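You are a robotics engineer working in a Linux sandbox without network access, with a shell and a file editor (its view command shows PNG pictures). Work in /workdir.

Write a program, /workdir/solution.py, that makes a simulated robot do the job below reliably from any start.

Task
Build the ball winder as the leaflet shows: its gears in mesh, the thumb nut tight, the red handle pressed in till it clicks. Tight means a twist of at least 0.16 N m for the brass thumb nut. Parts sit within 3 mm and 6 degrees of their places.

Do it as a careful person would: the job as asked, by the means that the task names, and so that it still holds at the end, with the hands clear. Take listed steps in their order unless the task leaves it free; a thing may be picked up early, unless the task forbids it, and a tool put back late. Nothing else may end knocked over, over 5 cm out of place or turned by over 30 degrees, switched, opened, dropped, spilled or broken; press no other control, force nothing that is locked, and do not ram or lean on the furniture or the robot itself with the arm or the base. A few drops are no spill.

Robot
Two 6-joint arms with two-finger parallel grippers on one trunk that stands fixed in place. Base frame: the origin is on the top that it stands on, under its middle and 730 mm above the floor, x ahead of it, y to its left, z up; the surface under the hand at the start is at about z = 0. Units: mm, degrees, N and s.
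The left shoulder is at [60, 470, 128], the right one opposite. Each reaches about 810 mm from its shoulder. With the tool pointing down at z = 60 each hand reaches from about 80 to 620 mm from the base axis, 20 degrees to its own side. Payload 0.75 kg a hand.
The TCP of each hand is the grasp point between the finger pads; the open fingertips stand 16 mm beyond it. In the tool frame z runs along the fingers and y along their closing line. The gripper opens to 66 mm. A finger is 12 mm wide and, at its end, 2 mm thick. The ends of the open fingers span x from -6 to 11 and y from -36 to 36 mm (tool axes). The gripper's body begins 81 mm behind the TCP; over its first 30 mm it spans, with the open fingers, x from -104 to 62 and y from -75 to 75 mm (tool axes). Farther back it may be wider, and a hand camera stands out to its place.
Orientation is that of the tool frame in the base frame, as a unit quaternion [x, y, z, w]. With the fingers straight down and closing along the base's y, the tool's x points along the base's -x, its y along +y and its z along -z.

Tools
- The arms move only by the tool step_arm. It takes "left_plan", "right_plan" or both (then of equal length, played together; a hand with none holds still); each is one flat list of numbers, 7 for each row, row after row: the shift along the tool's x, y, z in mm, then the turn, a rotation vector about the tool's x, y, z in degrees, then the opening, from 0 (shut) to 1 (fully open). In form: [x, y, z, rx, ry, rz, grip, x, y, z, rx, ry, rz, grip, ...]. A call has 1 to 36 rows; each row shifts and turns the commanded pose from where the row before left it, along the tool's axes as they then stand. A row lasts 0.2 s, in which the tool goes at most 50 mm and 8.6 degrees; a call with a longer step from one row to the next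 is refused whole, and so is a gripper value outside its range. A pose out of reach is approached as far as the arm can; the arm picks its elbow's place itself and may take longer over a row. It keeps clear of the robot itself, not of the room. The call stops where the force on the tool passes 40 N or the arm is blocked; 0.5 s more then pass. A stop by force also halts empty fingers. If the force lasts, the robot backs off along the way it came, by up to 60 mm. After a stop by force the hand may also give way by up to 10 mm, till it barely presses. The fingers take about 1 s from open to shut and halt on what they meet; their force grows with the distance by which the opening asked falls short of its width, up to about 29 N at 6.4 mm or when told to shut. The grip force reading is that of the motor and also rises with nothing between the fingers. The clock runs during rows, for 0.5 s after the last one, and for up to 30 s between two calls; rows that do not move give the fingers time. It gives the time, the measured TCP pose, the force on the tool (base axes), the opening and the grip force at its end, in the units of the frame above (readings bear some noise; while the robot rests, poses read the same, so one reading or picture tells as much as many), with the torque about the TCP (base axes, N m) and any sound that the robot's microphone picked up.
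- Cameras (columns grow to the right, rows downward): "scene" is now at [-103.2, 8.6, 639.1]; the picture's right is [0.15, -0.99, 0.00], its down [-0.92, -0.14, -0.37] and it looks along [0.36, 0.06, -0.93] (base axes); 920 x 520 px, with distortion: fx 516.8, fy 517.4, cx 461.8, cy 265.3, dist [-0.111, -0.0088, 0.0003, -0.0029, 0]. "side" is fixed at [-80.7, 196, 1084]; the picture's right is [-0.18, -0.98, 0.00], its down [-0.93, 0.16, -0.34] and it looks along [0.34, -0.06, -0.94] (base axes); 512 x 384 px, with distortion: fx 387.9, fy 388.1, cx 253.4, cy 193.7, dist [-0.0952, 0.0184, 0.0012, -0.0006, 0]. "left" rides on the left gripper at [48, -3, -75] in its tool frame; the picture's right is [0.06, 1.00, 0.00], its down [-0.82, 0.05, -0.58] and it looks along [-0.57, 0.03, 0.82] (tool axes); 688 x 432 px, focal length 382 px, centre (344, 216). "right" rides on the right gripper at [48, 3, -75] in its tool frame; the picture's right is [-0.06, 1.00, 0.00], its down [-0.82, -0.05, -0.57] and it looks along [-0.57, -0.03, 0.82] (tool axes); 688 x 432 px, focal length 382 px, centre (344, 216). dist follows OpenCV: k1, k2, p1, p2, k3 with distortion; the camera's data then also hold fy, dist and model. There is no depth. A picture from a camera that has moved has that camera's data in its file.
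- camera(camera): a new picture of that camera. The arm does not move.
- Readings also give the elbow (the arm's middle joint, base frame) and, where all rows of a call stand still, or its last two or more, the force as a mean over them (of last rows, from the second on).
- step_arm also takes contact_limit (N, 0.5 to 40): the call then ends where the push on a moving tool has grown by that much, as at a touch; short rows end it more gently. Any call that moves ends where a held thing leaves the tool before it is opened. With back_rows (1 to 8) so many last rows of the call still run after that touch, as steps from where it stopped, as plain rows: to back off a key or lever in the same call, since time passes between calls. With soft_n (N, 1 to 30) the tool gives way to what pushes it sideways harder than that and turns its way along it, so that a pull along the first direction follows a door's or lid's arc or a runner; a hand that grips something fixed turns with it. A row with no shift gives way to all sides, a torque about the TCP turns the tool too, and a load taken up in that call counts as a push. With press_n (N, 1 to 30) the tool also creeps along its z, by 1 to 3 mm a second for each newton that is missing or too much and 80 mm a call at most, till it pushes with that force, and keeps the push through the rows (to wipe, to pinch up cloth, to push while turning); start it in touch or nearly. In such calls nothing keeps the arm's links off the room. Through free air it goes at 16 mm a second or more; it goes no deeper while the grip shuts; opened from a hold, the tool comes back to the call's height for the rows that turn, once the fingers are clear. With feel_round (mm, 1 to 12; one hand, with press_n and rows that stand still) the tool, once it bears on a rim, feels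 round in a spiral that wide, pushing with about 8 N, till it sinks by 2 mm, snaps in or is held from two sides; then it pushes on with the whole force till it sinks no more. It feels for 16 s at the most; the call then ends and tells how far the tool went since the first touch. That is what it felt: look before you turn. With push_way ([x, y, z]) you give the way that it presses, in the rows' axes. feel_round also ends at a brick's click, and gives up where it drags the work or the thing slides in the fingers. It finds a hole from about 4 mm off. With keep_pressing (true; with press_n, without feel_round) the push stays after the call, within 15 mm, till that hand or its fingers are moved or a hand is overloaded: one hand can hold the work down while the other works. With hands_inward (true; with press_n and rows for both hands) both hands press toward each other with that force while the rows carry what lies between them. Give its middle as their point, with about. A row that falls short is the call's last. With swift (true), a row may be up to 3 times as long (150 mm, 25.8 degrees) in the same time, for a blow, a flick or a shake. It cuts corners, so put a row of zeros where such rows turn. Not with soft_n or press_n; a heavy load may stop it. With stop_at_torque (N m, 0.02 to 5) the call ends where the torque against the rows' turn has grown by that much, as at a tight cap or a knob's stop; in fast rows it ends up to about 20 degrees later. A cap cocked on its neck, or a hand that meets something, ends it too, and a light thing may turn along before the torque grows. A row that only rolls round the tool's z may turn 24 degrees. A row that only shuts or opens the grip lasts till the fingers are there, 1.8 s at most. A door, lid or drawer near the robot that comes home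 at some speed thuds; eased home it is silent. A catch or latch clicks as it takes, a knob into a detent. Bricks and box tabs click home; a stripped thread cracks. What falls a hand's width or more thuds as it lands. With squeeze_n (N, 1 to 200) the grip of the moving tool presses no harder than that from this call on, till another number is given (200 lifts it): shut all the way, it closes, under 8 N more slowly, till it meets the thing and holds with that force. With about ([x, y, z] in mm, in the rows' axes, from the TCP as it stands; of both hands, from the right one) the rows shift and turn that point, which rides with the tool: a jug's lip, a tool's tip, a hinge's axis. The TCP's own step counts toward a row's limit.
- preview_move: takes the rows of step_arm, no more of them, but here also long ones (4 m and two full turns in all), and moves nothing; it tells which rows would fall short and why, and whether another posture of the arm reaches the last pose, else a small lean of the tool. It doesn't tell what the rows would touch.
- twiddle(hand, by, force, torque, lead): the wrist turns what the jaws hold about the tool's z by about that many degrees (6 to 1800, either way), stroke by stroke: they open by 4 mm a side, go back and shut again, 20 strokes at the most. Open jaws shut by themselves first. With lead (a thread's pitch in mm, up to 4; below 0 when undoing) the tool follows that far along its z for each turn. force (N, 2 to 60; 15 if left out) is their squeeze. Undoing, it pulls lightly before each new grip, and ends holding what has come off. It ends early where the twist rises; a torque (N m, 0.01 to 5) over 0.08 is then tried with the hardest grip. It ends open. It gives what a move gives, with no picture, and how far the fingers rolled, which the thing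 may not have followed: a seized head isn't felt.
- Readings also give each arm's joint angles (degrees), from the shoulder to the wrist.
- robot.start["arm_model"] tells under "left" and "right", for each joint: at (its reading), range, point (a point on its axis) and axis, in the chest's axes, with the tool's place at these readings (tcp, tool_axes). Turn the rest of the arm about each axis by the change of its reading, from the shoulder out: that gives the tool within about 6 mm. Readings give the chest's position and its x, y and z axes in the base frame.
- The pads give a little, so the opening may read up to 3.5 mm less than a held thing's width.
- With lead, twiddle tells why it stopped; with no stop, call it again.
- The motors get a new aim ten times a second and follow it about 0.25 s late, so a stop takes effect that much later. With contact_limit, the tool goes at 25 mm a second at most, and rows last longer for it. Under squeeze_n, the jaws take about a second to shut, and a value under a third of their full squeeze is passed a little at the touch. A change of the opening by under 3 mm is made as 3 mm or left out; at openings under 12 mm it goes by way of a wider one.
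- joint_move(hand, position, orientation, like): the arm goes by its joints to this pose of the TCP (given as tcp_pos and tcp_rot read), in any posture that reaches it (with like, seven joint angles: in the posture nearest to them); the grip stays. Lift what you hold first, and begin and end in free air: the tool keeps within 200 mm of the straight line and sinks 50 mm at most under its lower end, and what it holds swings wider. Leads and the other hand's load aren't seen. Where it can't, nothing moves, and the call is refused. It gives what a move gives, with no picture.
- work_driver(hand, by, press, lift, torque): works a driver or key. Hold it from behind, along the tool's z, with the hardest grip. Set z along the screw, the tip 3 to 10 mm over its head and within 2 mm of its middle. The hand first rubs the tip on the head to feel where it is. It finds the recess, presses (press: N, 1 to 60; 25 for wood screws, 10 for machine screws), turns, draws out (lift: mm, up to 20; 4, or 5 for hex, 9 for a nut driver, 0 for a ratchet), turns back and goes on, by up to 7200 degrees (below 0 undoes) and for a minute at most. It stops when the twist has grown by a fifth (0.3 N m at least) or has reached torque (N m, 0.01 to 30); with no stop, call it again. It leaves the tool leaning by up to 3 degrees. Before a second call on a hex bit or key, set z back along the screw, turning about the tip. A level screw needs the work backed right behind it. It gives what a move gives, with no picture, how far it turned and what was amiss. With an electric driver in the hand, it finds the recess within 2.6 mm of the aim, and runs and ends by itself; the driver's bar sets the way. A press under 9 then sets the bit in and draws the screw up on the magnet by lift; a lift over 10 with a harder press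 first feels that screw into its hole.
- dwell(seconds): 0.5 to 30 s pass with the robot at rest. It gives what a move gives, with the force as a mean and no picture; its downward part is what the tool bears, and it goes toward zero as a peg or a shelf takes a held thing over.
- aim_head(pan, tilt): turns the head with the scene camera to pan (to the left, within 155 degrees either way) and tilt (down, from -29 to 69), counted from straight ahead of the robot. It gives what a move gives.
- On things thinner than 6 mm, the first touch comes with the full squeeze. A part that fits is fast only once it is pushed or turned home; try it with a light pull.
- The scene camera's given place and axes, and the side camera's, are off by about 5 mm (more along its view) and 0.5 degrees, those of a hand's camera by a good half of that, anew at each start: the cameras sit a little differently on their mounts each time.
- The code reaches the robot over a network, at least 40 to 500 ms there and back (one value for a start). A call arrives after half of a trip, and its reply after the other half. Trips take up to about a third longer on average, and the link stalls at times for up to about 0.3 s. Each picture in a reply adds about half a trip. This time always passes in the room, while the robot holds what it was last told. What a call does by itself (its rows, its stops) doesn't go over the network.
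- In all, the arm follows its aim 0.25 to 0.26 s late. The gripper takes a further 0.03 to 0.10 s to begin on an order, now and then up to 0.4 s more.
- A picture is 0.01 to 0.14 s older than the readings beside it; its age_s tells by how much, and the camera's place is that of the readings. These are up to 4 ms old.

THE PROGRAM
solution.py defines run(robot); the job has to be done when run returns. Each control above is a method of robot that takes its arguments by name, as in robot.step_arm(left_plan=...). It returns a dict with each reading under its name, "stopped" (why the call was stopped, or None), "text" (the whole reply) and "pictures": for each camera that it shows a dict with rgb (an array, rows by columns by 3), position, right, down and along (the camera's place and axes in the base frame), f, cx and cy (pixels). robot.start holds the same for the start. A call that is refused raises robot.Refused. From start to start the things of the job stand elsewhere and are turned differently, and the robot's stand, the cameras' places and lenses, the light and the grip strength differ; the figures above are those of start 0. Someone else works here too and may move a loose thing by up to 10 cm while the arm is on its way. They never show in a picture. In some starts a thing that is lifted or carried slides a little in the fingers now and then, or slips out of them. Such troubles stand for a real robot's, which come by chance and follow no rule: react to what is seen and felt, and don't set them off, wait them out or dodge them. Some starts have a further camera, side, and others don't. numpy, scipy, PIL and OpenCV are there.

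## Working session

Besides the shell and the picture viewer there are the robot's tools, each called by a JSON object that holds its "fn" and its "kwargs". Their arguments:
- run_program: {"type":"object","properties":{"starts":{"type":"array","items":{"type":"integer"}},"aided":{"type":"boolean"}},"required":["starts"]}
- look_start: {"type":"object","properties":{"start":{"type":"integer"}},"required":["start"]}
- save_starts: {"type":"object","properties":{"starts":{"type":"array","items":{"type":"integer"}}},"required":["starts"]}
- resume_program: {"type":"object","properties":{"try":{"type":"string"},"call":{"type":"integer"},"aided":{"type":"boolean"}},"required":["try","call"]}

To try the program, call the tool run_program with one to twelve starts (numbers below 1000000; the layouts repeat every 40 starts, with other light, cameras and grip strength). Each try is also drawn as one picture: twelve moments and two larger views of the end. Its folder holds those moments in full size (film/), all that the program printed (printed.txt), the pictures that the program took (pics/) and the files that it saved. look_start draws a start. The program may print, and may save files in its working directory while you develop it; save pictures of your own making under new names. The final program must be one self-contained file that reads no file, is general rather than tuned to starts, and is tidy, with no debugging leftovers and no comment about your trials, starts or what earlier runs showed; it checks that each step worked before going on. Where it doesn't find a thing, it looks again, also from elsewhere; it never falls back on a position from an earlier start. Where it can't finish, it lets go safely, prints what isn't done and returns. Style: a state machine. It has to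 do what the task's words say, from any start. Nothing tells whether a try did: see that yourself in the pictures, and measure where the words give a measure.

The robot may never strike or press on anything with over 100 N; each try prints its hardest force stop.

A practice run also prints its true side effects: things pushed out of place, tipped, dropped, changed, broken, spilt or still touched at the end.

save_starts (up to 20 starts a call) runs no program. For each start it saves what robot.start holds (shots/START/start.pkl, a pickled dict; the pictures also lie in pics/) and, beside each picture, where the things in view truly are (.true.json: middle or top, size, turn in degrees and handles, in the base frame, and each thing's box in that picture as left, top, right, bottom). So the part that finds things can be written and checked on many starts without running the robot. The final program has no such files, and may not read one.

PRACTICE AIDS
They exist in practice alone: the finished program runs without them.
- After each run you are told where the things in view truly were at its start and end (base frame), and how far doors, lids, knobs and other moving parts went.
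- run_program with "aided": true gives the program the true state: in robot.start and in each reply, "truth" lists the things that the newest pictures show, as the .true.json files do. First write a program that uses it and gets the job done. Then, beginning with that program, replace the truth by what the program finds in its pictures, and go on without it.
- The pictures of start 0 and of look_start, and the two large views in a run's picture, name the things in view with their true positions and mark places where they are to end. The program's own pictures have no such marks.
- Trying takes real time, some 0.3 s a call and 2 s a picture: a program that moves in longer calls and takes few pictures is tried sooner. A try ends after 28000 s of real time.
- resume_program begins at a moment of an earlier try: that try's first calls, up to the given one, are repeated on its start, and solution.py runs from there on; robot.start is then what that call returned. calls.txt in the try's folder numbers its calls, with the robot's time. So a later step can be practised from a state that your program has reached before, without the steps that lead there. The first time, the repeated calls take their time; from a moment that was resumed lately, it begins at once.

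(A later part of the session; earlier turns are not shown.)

```bash
cd /workdir && cat src/e_arm.py src/f_hand.py src/g_bench.py
```

```text
# ---------------------------------------------------------------- the arm's build

def finger_outline(width):
    """The edges of the fingers that a hand camera sees, in the tool's frame."""
    edges = []
    for side in (1, -1):
        near, far, root, outer, back = (np.array([x, side * (y + width / 2), z]) for x, y, z in (
            (7.0, 0, 16.6), (-1.8, 0, 16.5), (-22.06, 5.65, -39.1), (8.2, 2.6, 15.4), (16.2, 19.5, -24.0)))
        edges += [line(near, far + (1, 0, 0), (0, -side, 0), DARK, 1.0),
                  line(0.97 * far + 0.03 * root, root, (0, -side, 0), DARK, 2.4),
                  line(outer, back, (1, 0, 0.5), DARK, 2.2)]
    return np.vstack(edges)


def finger_cover(shot, mount, width):
    """The pixels that the fingers cover, with a margin."""
    cover = np.zeros((shot.height, shot.width), np.uint8)
    blade = [(8.2, 0, 16.6), (-1.8, 0, 16.5), (-26, 6.7, -50), (-26, 25, -50), (18.5, 25, -35), (8.2, 2.2, 16.6)]
    knuckle = [(x, y, z) for x, z in ((28, -42), (30, -55), (10, -62), (20, -35)) for y in (5, 28)]
    for side in (1, -1):
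        for piece in (blade, knuckle):
            corners = (np.array(piece) + (0, width / 2, 0)) * (1, side, 1)
            pixels = np.round(shot.project(carry(inverse(mount), corners))).astype(np.int32)
            cv2.fillConvexPoly(cover, cv2.convexHull(pixels), 1)
    return cv2.dilate(cover, np.ones((11, 11), np.uint8))


def hand_points(width):
    """Points on the fingers, then on the gripper's body and cameras, in the tool's frame."""
    fingers = [(x, side * (width / 2 + y), z)
               for z in (16, 10, 3, -5, -14, -24, -38, -52, -66)
               for x in np.linspace(max(-2 - 0.37 * (16 - z), -26), min(8 + 0.25 * (16 - z), 30), 4)
               for y in (0.1 * (16 - z), min(2 + 0.44 * (16 - z), 28)) for side in (1, -1)]
    rail = [(x, y, z) for x in (-24, 0, 24) for y in np.linspace(-76, 76, 9) for z in (-80, -100, -125)]
    cameras = [(x, y, z) for y in (-26, 0, 26)
               for x, z in ((44, -70), (63, -70), (63, -95), (-45, -90), (-65, -90), (-85, -90),
                            (-105, -90), (-105, -115), (-105, -140))]
    wrist = [(*(48 * heading(angle))[:2], z) for angle in range(0, 360, 45) for z in (-150, -190, -230)]
    return np.array(fingers), np.array(rail + cameras + wrist)


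def hand_solids(width):
    """Rough solids of the fingers, then of the gripper's body, cameras and wrist, in the tool's frame."""
    fingers = [block(half, thick, low, high, 2, side * (width / 2 + thick))
               for side in (1, -1) for half, thick, low, high in ((8, 4, -4, 16), (16, 9, -35, -4), (27, 14, -80, -35))]
    return fingers + [block(26, 77, -130, -79), block(11, 27, -97, -68, 53), block(42, 27, -145, -86, -64),
                      drum(50, -240, -125)]


def hand_gap(link, width):
    """The least gap between two hands, fingers against fingers aside; link is one's pose in the other's frame."""
    points, body = np.vstack(hand_points(width)), hand_solids(width)[6:]
    return min(gaps(body, carry(pose, points)).min() for pose in (link, inverse(link)))


class Chain:
    """An arm's six moving joints, in the robot's frame."""

    def __init__(self, model, reading):
        self.used = [k for k, axis in enumerate(model["axis"]) if np.any(axis)]
        chest = frame(reading["chest position"])
        self.points = carry(chest, model["point"])[self.used]
        self.axes = unit(np.array(model["axis"])[self.used])
        self.at = np.array(model["at"])[self.used]
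        self.range = np.array(model["range"])[self.used]
        self.tool = chest @ frame(model["tcp"])
        self.tool[:3, :3] = Rotation.from_matrix(np.transpose(model["tool_axes"])).as_matrix()

    def forward(self, joints):
        """The tool's pose, and its twist for a degree of each joint."""
        pose, points, axes = np.eye(4), [], []
        for point, axis, angle in zip(self.points, self.axes, joints - self.at):
            points.append(carry(pose, point))
            axes.append(pose[:3, :3] @ axis)
            turn = frame(turn=axis * angle)
            turn[:3, 3] = point - turn[:3, :3] @ point
            pose = pose @ turn
        pose = pose @ self.tool
        points, axes = carry(inverse(pose), points), np.array(axes) @ pose[:3, :3]
        return pose, np.hstack([np.radians(np.cross(points, axes)), axes]).T

    def solve(self, target, joints):
        """The joint angles near the given ones that reach a pose, or None."""
        weights = np.array([1, 1, 1, 4, 4, 4.0])
        for _ in range(30):
            pose, jacobian = self.forward(joints)
            miss = twist_of(inverse(pose) @ target) * weights
            if np.linalg.norm(miss) < 0.02:
                return joints
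            jacobian = jacobian * weights[:, None]
            step = np.linalg.solve(jacobian.T @ jacobian + 0.01 * np.eye(6), jacobian.T @ miss)
            joints = joints + step / max(1, np.abs(step).max() / 25)
        return None

    def posture(self, target):
        """Joint angles with the elbow up that reach a pose well inside their ranges, or None."""
        swivel, sense = bearing(carry(target, (0, 0, -200)) - self.points[0]), self.axes[0, 2]
        roll = wrap(swivel - bearing(target[:3, 2] - target[:3, 0]))
        joints = self.solve(target, np.array([sense * swivel, 10, 85, 0, 85, sense * roll]))
        if joints is None:
            return None
        joints[5] = wrap(joints[5])
        inside = np.all((joints > self.range[:, 0] + 6) & (joints < self.range[:, 1] - 6))
        return joints if inside and joints[2] > 22 and joints[4] > 8 and abs(joints[3]) < 100 else None
# ---------------------------------------------------------------- the hands

class Setback(Exception):
    """A step did not work; the message says how."""


class Drift:
    """Learns, as a Gaussian process over the joint angles, how the tool lies off its reading."""

    STEADY = np.diag(np.square([0.7] * 6 + [3, 3, 3, 3, 3, 3.5] + [8, 8, 2, 0.3, 0.3, 0.8]))
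    SMOOTH = np.diag(np.square([0.1, 0.2, 0.25, 0.3, 0.3, 0.4]))
    LOCAL = np.diag(np.square([0.4, 0.4, 0.5, 0.2, 0.2, 0.2]))
    SINGLE = np.diag(np.square([0.2, 0.2, 0.3, 0.08, 0.08, 0.08]))

    def __init__(self, chain):
        self.chain, self.sites, self.evidence, self.pull = chain, [], [], []
        self.mix, self.weights = np.zeros((0, 0)), np.zeros(0)

    def site(self, joints):
        pose, jacobian = self.chain.forward(joints)
        back, outer = pose[:3, :3].T, np.zeros((6, 6))
        outer[:3, :3] = outer[3:, 3:] = back
        outer[:3, 3:] = np.radians(back @ np.cross(np.eye(3), pose[:3, 3]).T)
        return joints, np.hstack([jacobian, np.eye(6), outer])

    def kernel(self, left, right):
        (qa, a), (qb, b) = (map(np.array, zip(*sites)) for sites in (left, right))
        apart = np.sum(((qa[:, None] - qb) * (1, 1, 1, 1, 1, 0.5)) ** 2, 2)[:, None, :, None]
        steady = np.einsum("iak,jbk->iajb", a @ self.STEADY, b)
        smooth = np.einsum("iak,jbk->iajb", a[..., :6] @ self.SMOOTH, b[..., :6])
        total = steady + smooth * np.exp(-apart / 2400) + self.LOCAL[:, None] * np.exp(-apart / 200)
        return total.reshape(6 * len(left), -1)

    def expect(self, joints):
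        """The tool's twist off its reading at these joint angles, and its covariance."""
        here = [self.site(joints)]
        covariance = self.kernel(here, here) + self.SINGLE
        if not self.sites:
            return np.zeros(6), covariance
        link = self.kernel(here, self.sites)
        return link @ self.weights, covariance - link @ self.mix @ link.T

    def learn(self, joints, fit):
        """Takes in a fit that was made round the expected twist."""
        twist, covariance = self.expect(joints)
        self.pull.append(fit.evidence @ (twist + fit.x) + np.linalg.solve(covariance, fit.x))
        self.evidence.append(fit.evidence)
        self.sites.append(self.site(joints))
        for notes in (self.pull, self.evidence, self.sites):
            del notes[3:-50]
        evidence = block_diag(*self.evidence)
        kernel = self.kernel(self.sites, self.sites) + np.kron(np.eye(len(self.sites)), self.SINGLE)
        gain = np.linalg.inv(np.eye(len(kernel)) + evidence @ kernel)
        self.mix, self.weights = gain @ evidence, gain @ np.concatenate(self.pull)


class Hand:
    """One arm with its gripper and camera. Its poses are true poses in the kit's frame."""

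    def __init__(self, bench, side):
        self.bench, self.side, self.sense = bench, side, 1 if side == "left" else -1
        self.chain = Chain(bench.reading["arm_model"][side], bench.reading)
        self.drift, self.clockwise = Drift(self.chain), np.sign(self.chain.forward(self.joints)[1][5, 5])
        self.mount = inverse(self.read) @ Shot(bench.picture(side)).pose
        self.aim, self.slack = self.joints, np.zeros(6)
        self.opening, self.grey = FULL_OPENING, np.full(3, 4.6)
        self.load = self.held = None

    def value(self, name):
        return self.bench.reading[f"{self.side}_{name}"]

    @property
    def read(self):
        pose = frame(self.value("tcp_pos"))
        pose[:3, :3] = Rotation.from_quat(self.value("tcp_rot")).as_matrix()
        return pose

    @property
    def joints(self):
        angles = np.array(self.value("joint angles"))[self.chain.used]
        exact = self.chain.solve(self.read, angles)
        return angles if exact is None else exact

    @property
    def pose(self):
        return nudged(inverse(self.bench.kit) @ self.read, self.drift.expect(self.joints)[0])

    @property
    def width(self):
        return self.value("grip_width")

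    @property
    def rolled(self):
        """The wrist's last angle, clockwise as the tool looks."""
        return self.joints[5] * self.clockwise

    @property
    def shoulder(self):
        return carry(inverse(self.bench.kit), self.chain.points[0])

    @property
    def holds(self):
        return self.load is not None and self.width > 5

    def joints_for(self, target):
        """The joint readings at which the tool truly is at a pose, or None."""
        joints = self.chain.posture(self.bench.kit @ target)
        if joints is None:
            return None
        twist = self.drift.expect(joints)[0]
        return self.chain.solve(self.bench.kit @ target @ inverse(frame(twist[:3], twist[3:])), joints)

    # -- moving

    def play(self, rows, **options):
        """Runs rows of six numbers at the present opening; tells why they stopped, if they did."""
        for first in range(0, len(rows), 36):
            plan = [float(v) for row in rows[first:first + 36] for v in (*row, self.opening / FULL_OPENING)]
            stopped = self.bench.call("step_arm", **{f"{self.side}_plan": plan}, **options)["stopped"]
            if stopped:
                self.aim, self.slack = self.joints, np.zeros(6)
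                return stopped
        return None

    def roll(self, angle, step, **options):
        """Turns the tool about its own axis, clockwise as it looks."""
        count = int(abs(angle) / step) + 1
        self.aim = self.aim + np.eye(6)[5] * angle * self.clockwise
        return self.play([np.eye(6)[5] * angle / count] * count + [np.zeros(6)] * 2, **options)

    def push(self, force, rows=3, **options):
        """Presses along the tool, which leaves every joint's slack taken up that way."""
        self.play([np.zeros(6)] * rows, press_n=force, **options)
        self.aim = self.joints
        way = np.linalg.solve(self.chain.forward(self.aim)[1], np.eye(6)[2])
        self.slack = self.play_at(self.read) * np.clip(20 * way, -1, 1)

    def play_at(self, pose):
        """How far each joint trails its aim through friction, which grows with the reach."""
        reach = np.linalg.norm((carry(pose, (0, 0, -100)) - self.chain.points[0])[:2])
        return np.array([0.08, 0.2 + 0.0019 * reach, 0.38, 0.08, 0.15, 0.08])

    def rows_to(self, targets, step):
        """Rows along straight lines through the targets that also take up the joints' slack."""
        rows, joints, forward = [], self.joints, lambda angles: self.chain.forward(angles)[0]
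        for target in targets:
            start, end = joints, self.joints_for(target)
            if end is None:
                raise Setback(f"the {self.side} arm cannot reach there")
            first, last = forward(start), forward(end)
            length = np.linalg.norm(last[:3, 3] - first[:3, 3])
            turn = max(np.abs(end - start).max(), np.linalg.norm(turn_of(inverse(first) @ last)))
            count = int(max(length / step, turn / 4.5)) + 1
            for share in np.arange(1, count + 1) / count:
                share -= 0.4 * np.sin(2 * np.pi * share) / (2 * np.pi)
                pose = forward(start + share * (end - start))
                pose[:3, 3] = first[:3, 3] + share * (last[:3, 3] - first[:3, 3])
                reached = self.chain.solve(pose, joints)
                if reached is None:
                    raise Setback(f"the {self.side} arm finds no way there")
                slack = np.clip(self.slack + 10 * (reached - joints), -self.play_at(pose), self.play_at(pose))
                aim = self.aim + reached - joints + slack - self.slack
                rows += split_row(inverse(forward(self.aim)) @ forward(aim))
                self.aim, self.slack, joints = aim, slack, reached
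        return rows

    def glide(self, *targets, step=28.0, **options):
        aim, slack = self.aim, self.slack
        try:
            rows = self.rows_to(targets, step)
        except Setback:
            self.aim, self.slack = aim, slack
            raise
        return self.play(rows + [np.zeros(6)], **options)

    def settle(self, target, across, along, tries=5):
        """Corrects the tool until it is this near its target, across and along its axis, or is held up."""
        lag = 0.0
        for _ in range(tries):
            x, y, z, *turn = twist_of(inverse(target) @ self.pose)
            lag -= z
            if np.hypot(x, y) < across and abs(z) < along and np.linalg.norm(turn) < 1.0:
                return
            if lag > 8 or self.glide(target, step=10):
                return

    def back_off(self, distance):
        """Draws the tool back along its axis, as far as the arm can."""
        try:
            self.glide(backed(self.pose, distance), step=14)
        except Setback:
            self.play([np.eye(6)[2] * -distance / 4] * 4)
            self.aim, self.slack = self.joints, np.zeros(6)

    def open(self, width):
        self.opening = float(np.clip(width, 0, FULL_OPENING))
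        self.play([np.zeros(6)] * 2)

    def release(self, room):
        """Eases the grip, so that the part is not flicked, then opens this much wider than it."""
        width = self.width
        shares = np.clip(width + np.array([-2, -2, 1, 1, 4, 4, room, room]), 0, FULL_OPENING) / FULL_OPENING
        self.opening = float(shares[-1] * FULL_OPENING)
        self.bench.call("step_arm", **{f"{self.side}_plan": [v for share in shares for v in [0.0] * 6 + [float(share)]]})

    # -- seeing

    def find_mount(self):
        """Fits the camera's seat on the gripper to the edges of the open fingers."""
        shot, edges, fits = Shot(self.bench.picture(self.side)), finger_outline(self.width), []
        for depth in (-7, -3.5, 0, 3.5, 7):
            guess = nudged(self.mount, (0, 0, depth, 0, 0, 0))
            fit = fit_outlines([(shot, lambda x: inverse(nudged(guess, x)), lambda pose: edges)],
                               np.diag([2, 2, 3, 0.3, 0.3, 0.3]) ** 2, (12, 8, 5, 3, 2), 20)
            fits.append(Sighting(nudged(guess, fit.x), fit.support))
        return max(fits, key=lambda sighting: sighting.quality)

    def look(self):
        """A picture with its true pose, found from the kit's edges where these show."""
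        shot, joints = Shot(self.bench.picture(self.side)), self.joints
        shot.blocked = finger_cover(shot, self.mount, self.width)
        tool, covariance = self.pose, self.drift.expect(joints)[1]
        doubt = np.sqrt(np.diag(covariance))
        search = int(min(6 * np.hypot(doubt[:2].max(), 3 * doubt[3:5].max()), 70))
        solids = self.bench.loads() + self.bench.standing() + self.bench.beside(self)
        fit = fit_kit(shot, lambda x: nudged(tool, x) @ self.mount, covariance, self.bench.board, solids,
                      *(((20, 12, 8, 5, 3, 2), search) if search > 12 else ((6, 4, 3, 2), 0)))
        shot.anchored = fit.support > 0.6 and fit.count > 25
        if shot.anchored:
            self.drift.learn(joints, fit)
        shot.pose = self.pose @ self.mount
        grey = mat_grey(shot, FIXTURES + solids)
        self.grey = self.grey if grey is None else grey
        return shot


def split_row(step):
    """A step as one row, or as several where it is too long for one."""
    twist = twist_of(step)
    count = int(max(np.linalg.norm(twist[:3]) / 48, np.linalg.norm(twist[3:]) / 8.3)) + 1
    turn = frame(turn=-twist[3:] / count)[:3, :3]
    return [np.r_[np.linalg.matrix_power(turn, k) @ twist[:3], twist[3:]] / count for k in range(count)]
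# ---------------------------------------------------------------- the bench

class Bench:
    """The robot's link, and what is known about the things round it."""

    def __init__(self, robot):
        self.robot, self.reading = robot, robot.start
        self.kit, self.board, self.placed = np.eye(4), np.eye(4), False
        self.poses, self.heard = {}, ""
        self.left, self.right = self.hands = [Hand(self, "left"), Hand(self, "right")]

    def call(self, name, **arguments):
        try:
            self.reading = getattr(self.robot, name)(**arguments)
        except self.robot.Refused as refusal:
            raise Setback(f"{name} was refused: {refusal}") from refusal
        self.heard += str(self.reading.get("heard", ""))
        return self.reading

    def picture(self, camera):
        return self.robot.camera(camera=camera)["pictures"][camera]

    def other(self, hand):
        return self.right if hand is self.left else self.left

    def standing(self, but=None):
        """The solids of the parts that lie or sit somewhere."""
        return [solid for part, pose in self.poses.items() if part is not but for solid in placed(pose, part.solids)]

    def loads(self):
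        return [solid for hand in self.hands if hand.load for solid in placed(hand.pose @ hand.held, hand.load.solids)]

    def beside(self, hand):
        """The solids of the other hand."""
        other = self.other(hand)
        return placed(other.pose, hand_solids(other.width))

    def obstacles(self, but=None):
        """All that a hand must keep clear of, the ground aside."""
        body = [drum(58, 0, 60), drum(38, 0, 700, -5, 0)]
        for hand in self.hands:
            x, y = hand.chain.points[0, :2]
            body += [drum(105, 0, 22, x, y), drum(72, 0, 190, x, y)]
        return [BASE, HOLDER] + POSTS + placed(inverse(self.kit), body) + self.standing(but)

    def travel(self, hand, target, step=28.0):
        """Takes a hand up, across and down to a pose, no higher than the way needs."""
        start, end = hand.pose, hand.joints_for(target)
        if end is None:
            raise Setback(f"the {hand.side} arm cannot reach there")
        points = np.vstack(hand_points(hand.width))
        if hand.load:
            points = np.vstack([points, carry(hand.held, hand.load.hull)])
        way, first = [], hand.joints
        for share in np.linspace(0, 1, 25):
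            pose = inverse(self.kit) @ hand.chain.forward(first + share * (end - first))[0]
            pose[:3, 3] = start[:3, 3] + share * (target[:3, 3] - start[:3, 3])
            way.append(pose)
        solids, level, room = self.obstacles() + self.beside(hand) + [BOARD, TABLE], None, -np.inf
        for height in np.arange(min(start[2, 3], target[2, 3]), 330, 12.0):
            if room > 16 or hand.joints_for(raised(target, height)) is None:
                break
            gap = gaps(solids, np.vstack([carry(raised(pose, height), points) for pose in way])).min()
            if gap > room + 1:
                level, room = height, gap
        stops = [raised(pose, level) for pose in (start, target) if level > pose[2, 3] + 3]
        stops = [pose for pose in stops if hand.joints_for(pose) is not None]
        stopped = hand.glide(*stops, target, step=step)
        if stopped:
            raise Setback(f"the {hand.side} arm was stopped: {stopped}")

    def parking(self, hand):
        shoulder = hand.chain.points[0]
        return inverse(self.kit) @ hand_pose(shoulder * (1, 0.96, 0) + (160, 0, 240), 0)

    def parked(self, hand):
        return np.linalg.norm(hand.pose[:3, 3] - self.parking(hand)[:3, 3]) < 40

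    def park(self, hand):
        """Takes a hand out of the way, to its own side."""
        if not self.parked(hand):
            self.travel(hand, self.parking(hand))

    def overview(self, pan, tilt):
        """A picture from the head with its true pose, or None. The kit's frame follows the base if that has slid."""
        if np.abs(np.subtract(self.reading["head pan, tilt"], (pan, tilt))).max() > 2:
            self.call("aim_head", pan=pan, tilt=tilt)
        shot = Shot(self.picture("scene"))
        solids = self.standing() + self.loads() + self.beside(self.left) + self.beside(self.right)
        given = inverse(self.kit) @ shot.pose
        fit = fit_kit(shot, lambda x: nudged(given, x), np.diag([5, 5, 8, 1, 1, 1.0]) ** 2, self.board, solids, search=12)
        if fit.support < 0.5:
            return None
        shot.pose = nudged(given, fit.x)
        slid, camera = fit_slide(shot, self.board, solids)
        self.kit, self.board, shot.pose = self.kit @ slid, inverse(slid) @ self.board, inverse(slid) @ camera
        return shot
```

```bash
cd /workdir && cat src/h_plans.py
```

```text
# ---------------------------------------------------------------- planning grasps and seats

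# The fingers close on a part at height z of its axis, which then lies at (x, 0, depth) in the tool's frame.
# The hand leans on a peg so that its camera sees the peg's foot.
Hold = namedtuple("Hold", "z x depth width lean", defaults=[0])
TOP_HOLDS = {GEAR: Hold(19, 2, 11, 22), SPINDLE: Hold(108, 2, 0, 40), WHEEL: Hold(23, 2, 8, 28),
             NUT: Hold(9, 0, 11, 26.6), HANDLE: Hold(60, 2, 5, 18.3, -12), GUIDE: Hold(56, 2, 6, 13, -12)}
SIDE_HOLDS = {GEAR: [Hold(6, 3, 12.5, 54)], NUT: [Hold(8, 3, 13, 26.6)], WHEEL: [],
              SPINDLE: [Hold(62, 2, 3, 36), Hold(6, 3, 11.5, 37)],
              HANDLE: [Hold(25, 3, 11.5, 12), Hold(18, 3, 11.5, 12.4), Hold(33, 3, 11.5, 11.7), Hold(59, 3, 9, 18.3)],
              GUIDE: [Hold(27, 3, 11.5, 13), Hold(50, 3, 11.5, 13)]}
CLEAR_OPENING, NARROW_OPENING = 20.0, 11.0
# How much wider than a part the fingers come down, how far off its middle, and the cost of that.
STRADDLES = ((CLEAR_OPENING, 0, 0), (NARROW_OPENING, 0, 4.5), (NARROW_OPENING, 3, 10), (NARROW_OPENING, -3, 10))
# The cost of setting a part down on the way, to take it anew.
RELAY = 40.0

# Where a part's foot ends, and how far above that it first meets its post or hole.
Seat = namedtuple("Seat", "place rise")
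SEATS = {GEAR: Seat((0, GEAR_Y, WASHER_TOP), 21.3), SPINDLE: Seat((0, SPINDLE_Y, WASHER_TOP), 51.3),
         WHEEL: Seat((0, WHEEL_Y, WASHER_TOP), 43.8), NUT: Seat((0, WHEEL_Y, 70.2), 11.8),
         HANDLE: Seat((-CRANK_RADIUS, WHEEL_Y, WASHER_TOP + 1.6), 10.5), GUIDE: Seat((0, GUIDE_Y, 21.0), 16.0)}
GUIDE_STAND = frame((105, 245, 11))

Grasp = namedtuple("Grasp", "hand pose hold opening")


def grasp_pose(pose, hold, spin, lean):
    """The tool on a part: lean turns it about its closing line, from along the part's axis."""
    return (pose @ frame(hold.z * UP, (0, 0, spin)) @ frame(turn=(0, hold.lean + lean, 0))
            @ np.diag([-1.0, 1, -1, 1]) @ frame((-hold.x, 0, -hold.depth)))


def tilt_of(tool):
    return angle_between(tool[:3, 2], -UP)


def crowding(poses, width, solids):
    """A cost for each pose of the tool that grows as it comes near the solids, the ground or the backdrop."""
    fingers, body = hand_points(width)

    def least(points, things):
        return gaps(things, np.vstack([carry(pose, points) for pose in poses])).reshape(len(poses), -1).min(1)

    def short(gap, wanted):
        return np.maximum(wanted - gap, 0)

    nearest = least(fingers, solids)
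    return (short(nearest, 6) ** 2 + 20 * short(nearest, 1.5) ** 2 + 8 * short(least(fingers, [BOARD, TABLE]), 1.5) ** 2
            + short(least(body, solids + [BOARD, TABLE]), 20) ** 2 / 8
            + short(least(np.vstack([fingers, body]), [BACKDROP]), 10) / 2)


def strain(hand, poses):
    """A cost for reaching all these poses; infinite if one is out of reach."""
    cost = 0.0
    for pose in poses:
        joints = hand.chain.posture(hand.bench.kit @ pose)
        if joints is None:
            return np.inf
        cost = max(cost, max(70 - joints[2], 0) / 4 + max(abs(joints[5]) - 120, 0) / 8 + (joints[5] / 90) ** 2)
    return cost


def cheapest(options, extra):
    """The option of least cost and that cost, of (cost, option) pairs; extra(option) adds to each."""
    best, least = None, np.inf
    for cost, option in sorted(options, key=lambda pair: pair[0]):
        if cost >= least:
            break
        cost += extra(option)
        if cost < least:
            best, least = option, cost
    return best, least


def seat_of(bench, part):
    """The place of a part's foot in the finished winder."""
    if part is HANDLE:
        return carry(bench.poses[WHEEL], (CRANK_RADIUS, 0, 0)) * (1, 1, 0) + SEATS[part].place[2] * UP
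    return np.array(SEATS[part].place, float)


def mounts_of(bench, part):
    """The upright poses in which a part may stand on its post or in its hole."""
    if part is HANDLE and WHEEL not in bench.poses:
        return []
    return [shifted(stance, seat_of(bench, part) + height * UP)
            for height in np.arange(0, SEATS[part].rise - 2, 6) for stance in stances(part, [0])]


def is_mounted(bench, part, pose):
    """Whether the part has entered its post or hole."""
    x, y, z = pose[:3, 3] - seat_of(bench, part)
    return np.hypot(x, y) < 4 and -6 < z < SEATS[part].rise - 1 and pose[2, 2] > 0.97


def plan_seat(bench, hand, part, held, step=20):
    """The pose in which a part held like this is best seated, and its cost."""
    seats = [frame(seat_of(bench, part), (0, 0, spin)) for spin in range(0, 360, 180 if part is GUIDE else step)]
    tools = [seat @ inverse(held) for seat in seats]
    solids = [solid for solid in bench.obstacles(but=part) if gaps([solid], seats[0][None, :3, 3] + UP)[0] > 0]
    costs = crowding(tools, TOP_HOLDS[part].width + CLEAR_OPENING, solids) + tilt_of(tools[0]) ** 2 / 40
    # The camera finds more of the kit's edges when it looks away from the robot.
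    costs += [1 + tool[0, 0] for tool in tools]
    if part is GUIDE:
        costs[1] += 15
    above = (SEATS[part].rise + 25) * UP
    return cheapest(zip(costs, seats),
                    lambda seat: strain(hand, [seat @ inverse(held), shifted(seat, above) @ inverse(held)]))


def seat_costs(bench, part):
    """For each hand, the cost of seating a part that it holds from the top."""
    held = inverse(grasp_pose(np.eye(4), TOP_HOLDS[part], 0, 0))
    return {hand: plan_seat(bench, hand, part, held, 45)[1] for hand in bench.hands}


def grasp_options(part, pose):
    """Tool poses that close across the part's axis and point about down, each with its hold and lean."""
    up = pose[2, :3]
    level = bearing(up) if up[2] < 0.9995 else 0.0
    for spin in (0, 180) if part is GUIDE and up[2] > 0.9 else level + np.arange(0, 360, 15):
        plumb = bearing((up[2], up @ heading(spin)))
        leans = [(TOP_HOLDS[part], 0.0)]
        leans += [(hold, wrap(plumb + more)) for hold in SIDE_HOLDS[part] for more in (0, 12, -12, 25, -25, 36, -36, 44, -44)
                  if 50 < abs(wrap(plumb + more)) < (180 if hold.z < 10 else 125)]
        if 10 < abs(plumb) < 60:
            leans += [(TOP_HOLDS[part], share * plumb) for share in (0.35, 0.7, 1)]
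        for hold, lean in leans:
            tool = grasp_pose(pose, hold, spin, lean)
            if tilt_of(tool) < 45:
                yield tool, hold, lean


def apart(a, b):
    """How unlike two poses are, a degree counting as a millimetre."""
    return np.linalg.norm(twist_of(inverse(a) @ b))


def plan_grasp(bench, part, failed=(), before=None):
    """The best way to take a part with its seat in mind, unlike the failed grasps and like the one before."""
    pose, solids, seating = bench.poses[part], bench.obstacles(but=part), seat_costs(bench, part)
    options = []
    for middle, hold, lean in grasp_options(part, pose):
        for room, side, cost in STRADDLES:
            tool, opening = middle @ frame((0, side, 0)), min(hold.width + room, FULL_OPENING)
            cost += crowding([tool, backed(tool, 25)], opening, solids).max() + tilt_of(tool) ** 2 / 60
            cost += abs(lean) / 4 if hold is TOP_HOLDS[part] else SIDE_HOLDS[part].index(hold) + 2 * max(abs(lean) - 125, 0)
            cost += sum(max(16 - apart(grasp.pose, tool), 0) for grasp in failed)
            for hand in bench.hands:
                change = 0 if before is None else apart(before.pose, tool) / 4 + 20 * (hand is not before.hand)
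                options.append((cost + change, Grasp(hand, tool, hold, opening)))

    def onward(grasp):
        cost, held = strain(grasp.hand, [grasp.pose, backed(grasp.pose, 50)]), inverse(grasp.pose) @ pose
        if cost == np.inf:
            return cost
        if grasp.hold is not TOP_HOLDS[part]:
            return cost + min(seating[bench.other(grasp.hand)] + takeovers(part, held)[0][0], RELAY)
        plain = part is not GUIDE and held[2, 2] < -0.999
        return cost + min(seating[grasp.hand] if plain else plan_seat(bench, grasp.hand, part, held, 45)[1], RELAY)

    grasp, cost = cheapest(options, onward)
    if cost > 200:
        raise Setback(f"there is no way to grasp the {part.name}")
    return grasp


def takeovers(part, held):
    """The other hand's grasps from the top on a part held like this, in the part's frame; the cheapest first."""
    hold = TOP_HOLDS[part]
    spins = (0, 180) if part is GUIDE else bearing(held[1, :2]) + np.arange(0, 360, 45)
    tools = [grasp_pose(np.eye(4), hold, spin, 0) for spin in spins]
    between = hold.z - carry(inverse(held), (3, 0, 11))[2] if part.height > 50 else -np.inf
    gap = [min(between + 2, *(hand_gap(held @ backed(tool, distance), 40) for distance in (0, 25, 50))) for tool in tools]
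    return sorted(((max(26 - least, 0) ** 2 / 4, tool) for least, tool in zip(gap, tools)), key=lambda pair: pair[0])


def plan_meeting(bench, giver):
    """Where in the air the giver should hold its part, and the other hand's grasp on it from the top."""
    part, taker = giver.load, bench.other(giver)
    hold, solids, options = TOP_HOLDS[part], bench.obstacles(), []
    place = carry(inverse(bench.kit), (215, 0, 0)) + (0, -15, 165 + part.radius)
    grasps = [(cost, tool) for cost, tool in takeovers(part, giver.held) if cost < 30]
    for way in np.sign(taker.chain.points[0, 1]) * 90 + np.array([0, 25, -25, 50, -50]):
        for tilt in (45, 30, 60):
            for spin in range(0, 360, 20):
                pose = frame(place, way * UP) @ frame(turn=(0, tilt, 0)) @ frame(-hold.z / 2 * UP, spin * UP)
                offer = pose @ inverse(giver.held)
                if tilt_of(offer) < 70:
                    options += [(cost + (tilt_of(offer) ** 2 + tilt ** 2) / 200, (offer, pose @ tool)) for cost, tool in grasps]
    meeting, _ = cheapest(options, lambda pair: crowding(pair, 40, solids).sum() + strain(giver, [pair[0], backed(pair[0], 60)])
                          + strain(taker, [pair[1], backed(pair[1], 70)]))
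    if meeting is None:
        raise Setback("the hands cannot meet")
    return meeting[0], Grasp(taker, meeting[1], hold, hold.width + CLEAR_OPENING + 6)


def plan_rest(bench, hand):
    """The tool's pose that sets its load down on a free place of the mat, turned towards standing or lying."""
    part, solids, options = hand.load, bench.obstacles(), []
    plumb = hand_pose((0, 0, 0), 0)
    axis = (plumb @ hand.held)[:3, 2]
    needed = turn_of(swing(axis, UP if axis[2] > 0.5 or part.height < 50 else axis * (1, 1, 0)))
    middle = carry(inverse(bench.kit), (0, 0, 0))[1]
    for tilt in np.unique(np.minimum((20, 30, 37, 45), np.linalg.norm(needed))):
        tool = frame(turn=tilt * unit(needed)) @ plumb
        for x, y, yaw in product((95, 110, 125), range(-200, 201, 25), range(0, 360, 45)):
            pose = frame(turn=yaw * UP) @ tool @ hand.held
            pose = part.resting(shifted(pose, (x, middle + y, 0) - carry(pose, part.middle)))
            hull = carry(pose, part.hull)
            room = min(gaps(solids, hull).min(), gaps([TABLE], hull).min() + 200 * (np.ptp(ground(hull)) == 0))
            options.append((max(30 - room, 0) ** 2 / 8 + abs(y) / 5 - 2 * tilt, pose @ inverse(hand.held)))
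    width = hand.width + CLEAR_OPENING
    tool, _ = cheapest(options, lambda pose: crowding([pose], width, solids)[0] + strain(hand, [pose, backed(pose, 50)]))
    if tool is None:
        raise Setback(f"there is no place to set the {part.name} down")
    return tool


def views_of(bench, place):
    """Hands and poses from which their cameras see a place from near by; the nearer hand first."""
    for hand in sorted(bench.hands, key=lambda hand: np.linalg.norm(hand.shoulder - place)):
        for turn in (0, 70, -70):
            yaw = bearing(place - hand.shoulder) + turn
            views = [hand_pose(place * (1, 1, 0) - 10 * heading(yaw) + level * UP, yaw) for level in (130, 200)]
            clear = crowding(views, FULL_OPENING, bench.obstacles()) < 15
            yield from [(hand, view) for view, free in zip(views, clear) if free and hand.joints_for(view) is not None][:1]


def roll_range(bench, hand):
    """The least and the most that the tool can be rolled, within the wrist's range and clear of things."""
    solids = [solid for solid in bench.obstacles() if gaps([solid], carry(hand.pose, [20 * UP]))[0] > 15]
    ends = []
    for sense in (-1, 1):
        angles = sense * np.arange(0, 330, 10)
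        costs = crowding([hand.pose @ frame(turn=angle * UP) for angle in angles], hand.width + 12, solids)
        free = ((np.abs(hand.rolled + angles) < 160) & (costs < max(6, costs[0] + 3)))[1:]
        ends.append(hand.rolled + angles[np.argmin(np.r_[free, False])])
    return ends
```

```bash
cd /workdir && sed -n 1,290p src/i_job.py
```

```text
# ---------------------------------------------------------------- the job

HEAD_VIEWS = ((0, 67), (14, 62), (-14, 62))
MOST_SETBACKS, MOST_GRASPS = 9, 16
# The turns at which a gear is tried, which together span more than one of its teeth.
MESH_TURNS = {GEAR: (0, 0), SPINDLE: np.arange(-20, 25, 4), WHEEL: (0, 1.5, -1.5, 3, -3, 4.5, -4.5, 6)}
MESHED_BELOW = 6.5
# Where a part's foot may truly be, round the place at which it seems to be.
MISSES = np.mgrid[-6:6.1:0.5, -6:6.1:0.5, :1].reshape(3, -1).T


class Job:
    """The state machine: each state is a method that does one step and returns the next state."""

    def __init__(self, robot):
        self.bench = Bench(robot)
        self.todo = list(PARTS)
        self.setbacks = self.grasps = self.lag = 0
        self.calibrated, self.failed, self.touches = [], [], []
        self.grasp = self.seat = self.nut_height = self.stroke = None

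    @property
    def part(self):
        return self.todo[0]

    @property
    def hand(self):
        return self.grasp.hand

    @property
    def height(self):
        """How far the held part's foot is above its seat."""
        return (self.hand.pose @ self.hand.held)[2, 3] - self.seat[2, 3]

    @property
    def clicked(self):
        return "snap" in self.bench.heard or "click" in self.bench.heard

    def run(self, state=None):
        state = state or self.find_winder
        while state:
            try:
                state = state()
            except Setback as setback:
                print(f"Setback: {setback}.")
                self.setbacks += 1
                state = self.recover if self.setbacks <= MOST_SETBACKS and self.bench.placed else self.give_up

    # -- finding out where things are

    def find_winder(self):
        bench = self.bench
        for hand in bench.hands:
            x, _, z = hand.read[:3, 3]
            hand.glide(shifted(hand.read, (min(240 - x, 0), 0, max(250 - z, 0))), bench.parking(hand))
        for pan, tilt in HEAD_VIEWS:
            bench.call("aim_head", pan=pan, tilt=tilt)
            kit = find_kit(Shot(bench.picture("scene")))
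            if kit is not None:
                bench.kit, bench.placed = kit, True
                return self.survey
        raise Setback("the winder's base does not show")

    def survey(self):
        """Looks from the head for all the parts that are still to be fitted."""
        bench = self.bench
        for hand in bench.hands:
            bench.park(hand)
        for part in self.todo:
            bench.poses.pop(part, None)
        for pan, tilt in HEAD_VIEWS:
            shot = bench.overview(pan, tilt)
            grey = None if shot is None else mat_grey(shot, FIXTURES + bench.standing())
            if grey is not None:
                for part in self.todo:
                    if part not in bench.poses:
                        self.locate(part, shot, grey)
            if self.part in bench.poses:
                return self.search if self.setbacks else self.choose
        return self.search

    def locate(self, part, shot, grey, near=None, least=0.4):
        """Notes where a part is if the picture shows it this well, and tells whether it does."""
        bench = self.bench
        mounts = [bench.board @ GUIDE_STAND] * (part is GUIDE) + mounts_of(bench, part) * (part is self.part and self.grasps > 0)
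        seen = find_part(part, shot, grey, FIXTURES + bench.standing(but=part), near, mounts)
        if seen.quality > least:
            bench.poses[part] = seen.pose
        return seen.quality > least

    def search(self):
        """Looks for the next part with the hands' cameras: where it seemed to be, then all over the board."""
        bench, part = self.bench, self.part
        near = carry(bench.poses[part], part.middle) if part in bench.poses else None
        views = [] if near is None else list(views_of(bench, near))[:3]
        views = views[self.setbacks % 2:] + views[:self.setbacks % 2]
        for y in (230, 80, -80, -230):
            views += [next(views_of(bench, np.array([x, y, 0.0])), None) for x in (-30, 70, 170)]
        for hand, view in filter(None, views):
            bench.park(bench.other(hand))
            self.calibrate(hand)
            hand.opening = FULL_OPENING
            bench.travel(hand, view)
            shot = hand.look()
            if self.locate(part, shot, hand.grey, near, 0.45):
                return self.choose
        raise Setback(f"the {part.name} is nowhere to be seen")

    def choose(self):
        """Picks the hand and the grasp for the next part."""
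        self.grasps += 1
        if self.grasps > MOST_GRASPS:
            return self.give_up
        bench, part = self.bench, self.part
        self.grasp = plan_grasp(bench, part, self.failed)
        bench.park(bench.other(self.hand))
        self.calibrate(self.hand)
        return self.approach

    def calibrate(self, hand):
        """Teaches a hand, from three views of the base, where it and its camera truly are."""
        if hand in self.calibrated:
            return
        level, mounts = 165 if SPINDLE in self.todo else 190, []
        hand.opening = FULL_OPENING
        for x, y, yaw in ((0, 75, -80), (0, 30, -10), (20, 10, -140)):
            self.bench.travel(hand, hand_pose((x, hand.sense * y, level), hand.sense * yaw))
            if not mounts or mounts[-1].quality < 0.5:
                mounts.append(hand.find_mount())
                hand.mount = max(mounts, key=lambda sighting: sighting.quality).pose
            hand.look()
        self.calibrated.append(hand)

    def inspect(self, hand, part):
        """Looks at a fitted part from near by, to know how its teeth, its hole or its loop stand."""
        bench, level = self.bench, 175 if hand.load else 150
        if part is GEAR:
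            views = [hand_pose((0, WHEEL_Y + 10, 125), 90), hand_pose((0, WHEEL_Y + 35, 125), 90, 15)]
        elif part is WHEEL:
            views = [hand_pose((0, WHEEL_Y, level) - 32 * heading(yaw), yaw) for yaw in (-90 * hand.sense, 0, -150 * hand.sense)]
        else:
            views = [hand_pose((0, GUIDE_Y, 125) + 18 * heading(yaw), yaw, -15) for yaw in (0, 90)]
        if part is not GUIDE and not hand.load:
            hand.opening = FULL_OPENING
        for view in views:
            if hand.joints_for(view) is None:
                continue
            bench.travel(hand, view)
            shot, solids, mounts = hand.look(), bench.standing(but=part) + bench.loads() + POSTS, mounts_of(bench, part)
            if part is GUIDE:
                seen = match_loop(mounts[0], shot, solids + FIXTURES)
            else:
                seen = match_near(part, mounts[:3], shot, solids, 2, (0.7, 0.7, 0.5, 0.5, 0.5, 8))
            if part is WHEEL and seen.quality > 0.35:
                seen = find_crank_hole(seen.pose, shot, solids)
            if seen.quality > 0.25:
                bench.poses[part] = seen.pose
                return True
        return False

    # -- taking a part

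    def approach(self):
        """Comes down over the part in two steps, looking at it at each."""
        bench, hand, part = self.bench, self.hand, self.part
        for distance in (55, 22):
            hand.opening, before = self.grasp.opening, self.grasp
            if distance > 22:
                bench.travel(hand, backed(before.pose, distance))
            else:
                hand.glide(backed(before.pose, distance))
                hand.settle(backed(before.pose, distance), across=2, along=4, tries=2)
            shot, pose = hand.look(), bench.poses[part]
            seen = match_lying(part, pose, shot, FIXTURES + bench.standing(but=part))
            bench.poses[part] = seen.pose
            found = seen.quality > 0.55 or self.locate(part, shot, hand.grey, pose[:3, 3], max(seen.quality, 0.4))
            if not found and seen.quality < 0.4:
                raise Setback(f"the {part.name} is not where it was")
            self.grasp = plan_grasp(bench, part, self.failed, before)
            change = twist_of(inverse(before.pose) @ self.grasp.pose)
            if self.hand is not hand or np.linalg.norm(change[:3]) > distance / 2 or np.linalg.norm(change[3:]) > distance:
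                hand.back_off(max(55 - distance, 10))
                return self.choose
        return self.take

    def take(self):
        bench, hand, part = self.bench, self.hand, self.part
        hand.opening = self.grasp.opening
        self.failed.append(self.grasp)
        hand.glide(backed(self.grasp.pose, 22))
        if hand.glide(self.grasp.pose, step=8):
            raise Setback(f"the fingers met something at the {part.name}")
        hand.settle(self.grasp.pose, across=1.2, along=1.6)
        pose = bench.poses[part]
        self.close(self.grasp, pose)
        del bench.poses[part]
        if is_mounted(bench, part, pose):
            self.failed.pop()
            spin = bearing(pose[:3, 0])
            self.seat = frame(seat_of(bench, part), (spin - wrap(spin, 180) * (part is GUIDE)) * UP)
            return self.fitting
        hand.glide(shifted(hand.pose, 30 * UP), step=12)
        self.check_load(hand)
        self.failed.pop()
        return self.route

    def close(self, grasp, pose):
        hand = grasp.hand
        hand.open(0)
        if not 0.92 * grasp.hold.width - 4 < hand.width < grasp.hold.width + 3:
            raise Setback(f"the fingers missed the {self.part.name}")
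        hand.load, hand.held = self.part, inverse(hand.pose) @ pose
        hand.held[1, 3] -= carry(hand.held, grasp.hold.z * UP)[1]

    def pivoted(self, held, angle):
        """A part's pose in the fingers after it has turned about the line on which they pinch it."""
        pinch = carry(held, self.grasp.hold.z * UP)
        return frame(pinch, (0, angle, 0)) @ shifted(held, -pinch)

    def check_load(self, hand):
        """Measures how the part lies in the fingers, in which it may have slid or turned."""
        part = hand.load
        if not hand.holds:
            raise Setback(f"the {part.name} slipped out")
        shot = hand.look()
        pivots = [self.pivoted(hand.held, angle) for angle in (0, -50, -25, -12, 12, 25, 50)]
        turned = [hand.pose @ held @ frame(turn=spin * UP) for held in pivots for spin in part.spins][1:]
        seen = match_again(part.body, hand.pose @ hand.held, turned, shot, FIXTURES + self.bench.standing(), 6,
                           (2, 0.7, 2, 1.5, 4, 4), hand.pose[:3, :3])
        held = inverse(hand.pose) @ seen.pose
        # The guide's plain shaft shows less well in the fingers than it did before they closed.
        telling = part is not GUIDE or self.setbacks or np.linalg.norm((held - hand.held)[:3, 3]) > 3.5
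        if seen.quality > 0.3 and telling:
            hand.held = held
        elif part is not GUIDE and self.grasp.hold is TOP_HOLDS[part]:
            raise Setback(f"the {part.name} does not show in the fingers")
        return shot

    def route(self):
        """Decides whether the held part goes to its seat, to the other hand or back on the mat."""
        bench, hand, part = self.bench, self.hand, self.part
        if self.grasp.hold is not TOP_HOLDS[part]:
            passes = takeovers(part, hand.held)[0][0] < 30 and seat_costs(bench, part)[bench.other(hand)] < RELAY
            return self.hand_over if passes else self.set_down
        self.seat, cost = plan_seat(bench, hand, part, hand.held)
        self.touches = []
        return self.aiming if cost < RELAY else self.set_down

    def hand_over(self):
        bench, giver, part = self.bench, self.hand, self.part
        self.calibrate(bench.other(giver))
        bench.park(bench.other(giver))
        offer, grasp = plan_meeting(bench, giver)
        taker, seen_as = grasp.hand, inverse(offer @ giver.held) @ grasp.pose
        bench.travel(giver, offer)
        self.check_load(giver)
        pose, taker.opening = giver.pose @ giver.held, grasp.opening
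        bench.travel(taker, backed(pose @ seen_as, 70))
        for distance in (45, 22):
            taker.glide(backed(pose @ seen_as, distance))
            taker.settle(backed(pose @ seen_as, distance), across=2, along=4, tries=2)
            seen = match_again(part, pose, [], taker.look(), bench.beside(taker), 12, (4, 4, 4, 3, 3, 3))
            pose = seen.pose if seen.quality > 0.35 else pose
        if seen.quality <= 0.35 or not giver.holds:
            raise Setback(f"the {taker.side} hand does not see the {part.name}")
        taker.glide(pose @ seen_as, step=8)
        taker.settle(pose @ seen_as, across=1.0, along=2)
        self.close(grasp, pose)
        self.grasp, giver.load = grasp, None
        giver.open(giver.width + CLEAR_OPENING + 6)
        giver.back_off(60)
        giver.glide(shifted(giver.pose, (0, 70 * giver.sense, 0)))
        bench.park(giver)
        self.check_load(taker)
        return self.route

    def set_down(self):
        bench, hand = self.bench, self.hand
        tool = plan_rest(bench, hand)
        bench.travel(hand, shifted(tool, 25 * UP))
        hand.glide(shifted(tool, -UP), step=8)
        hand.settle(shifted(tool, -UP), across=3, along=2, tries=2)
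        self.let_go()
        return self.survey

    def let_go(self):
        hand, part = self.hand, self.part
        self.bench.poses[part], hand.load = hand.pose @ hand.held, None
        hand.release(CLEAR_OPENING)
        hand.back_off(45)
```

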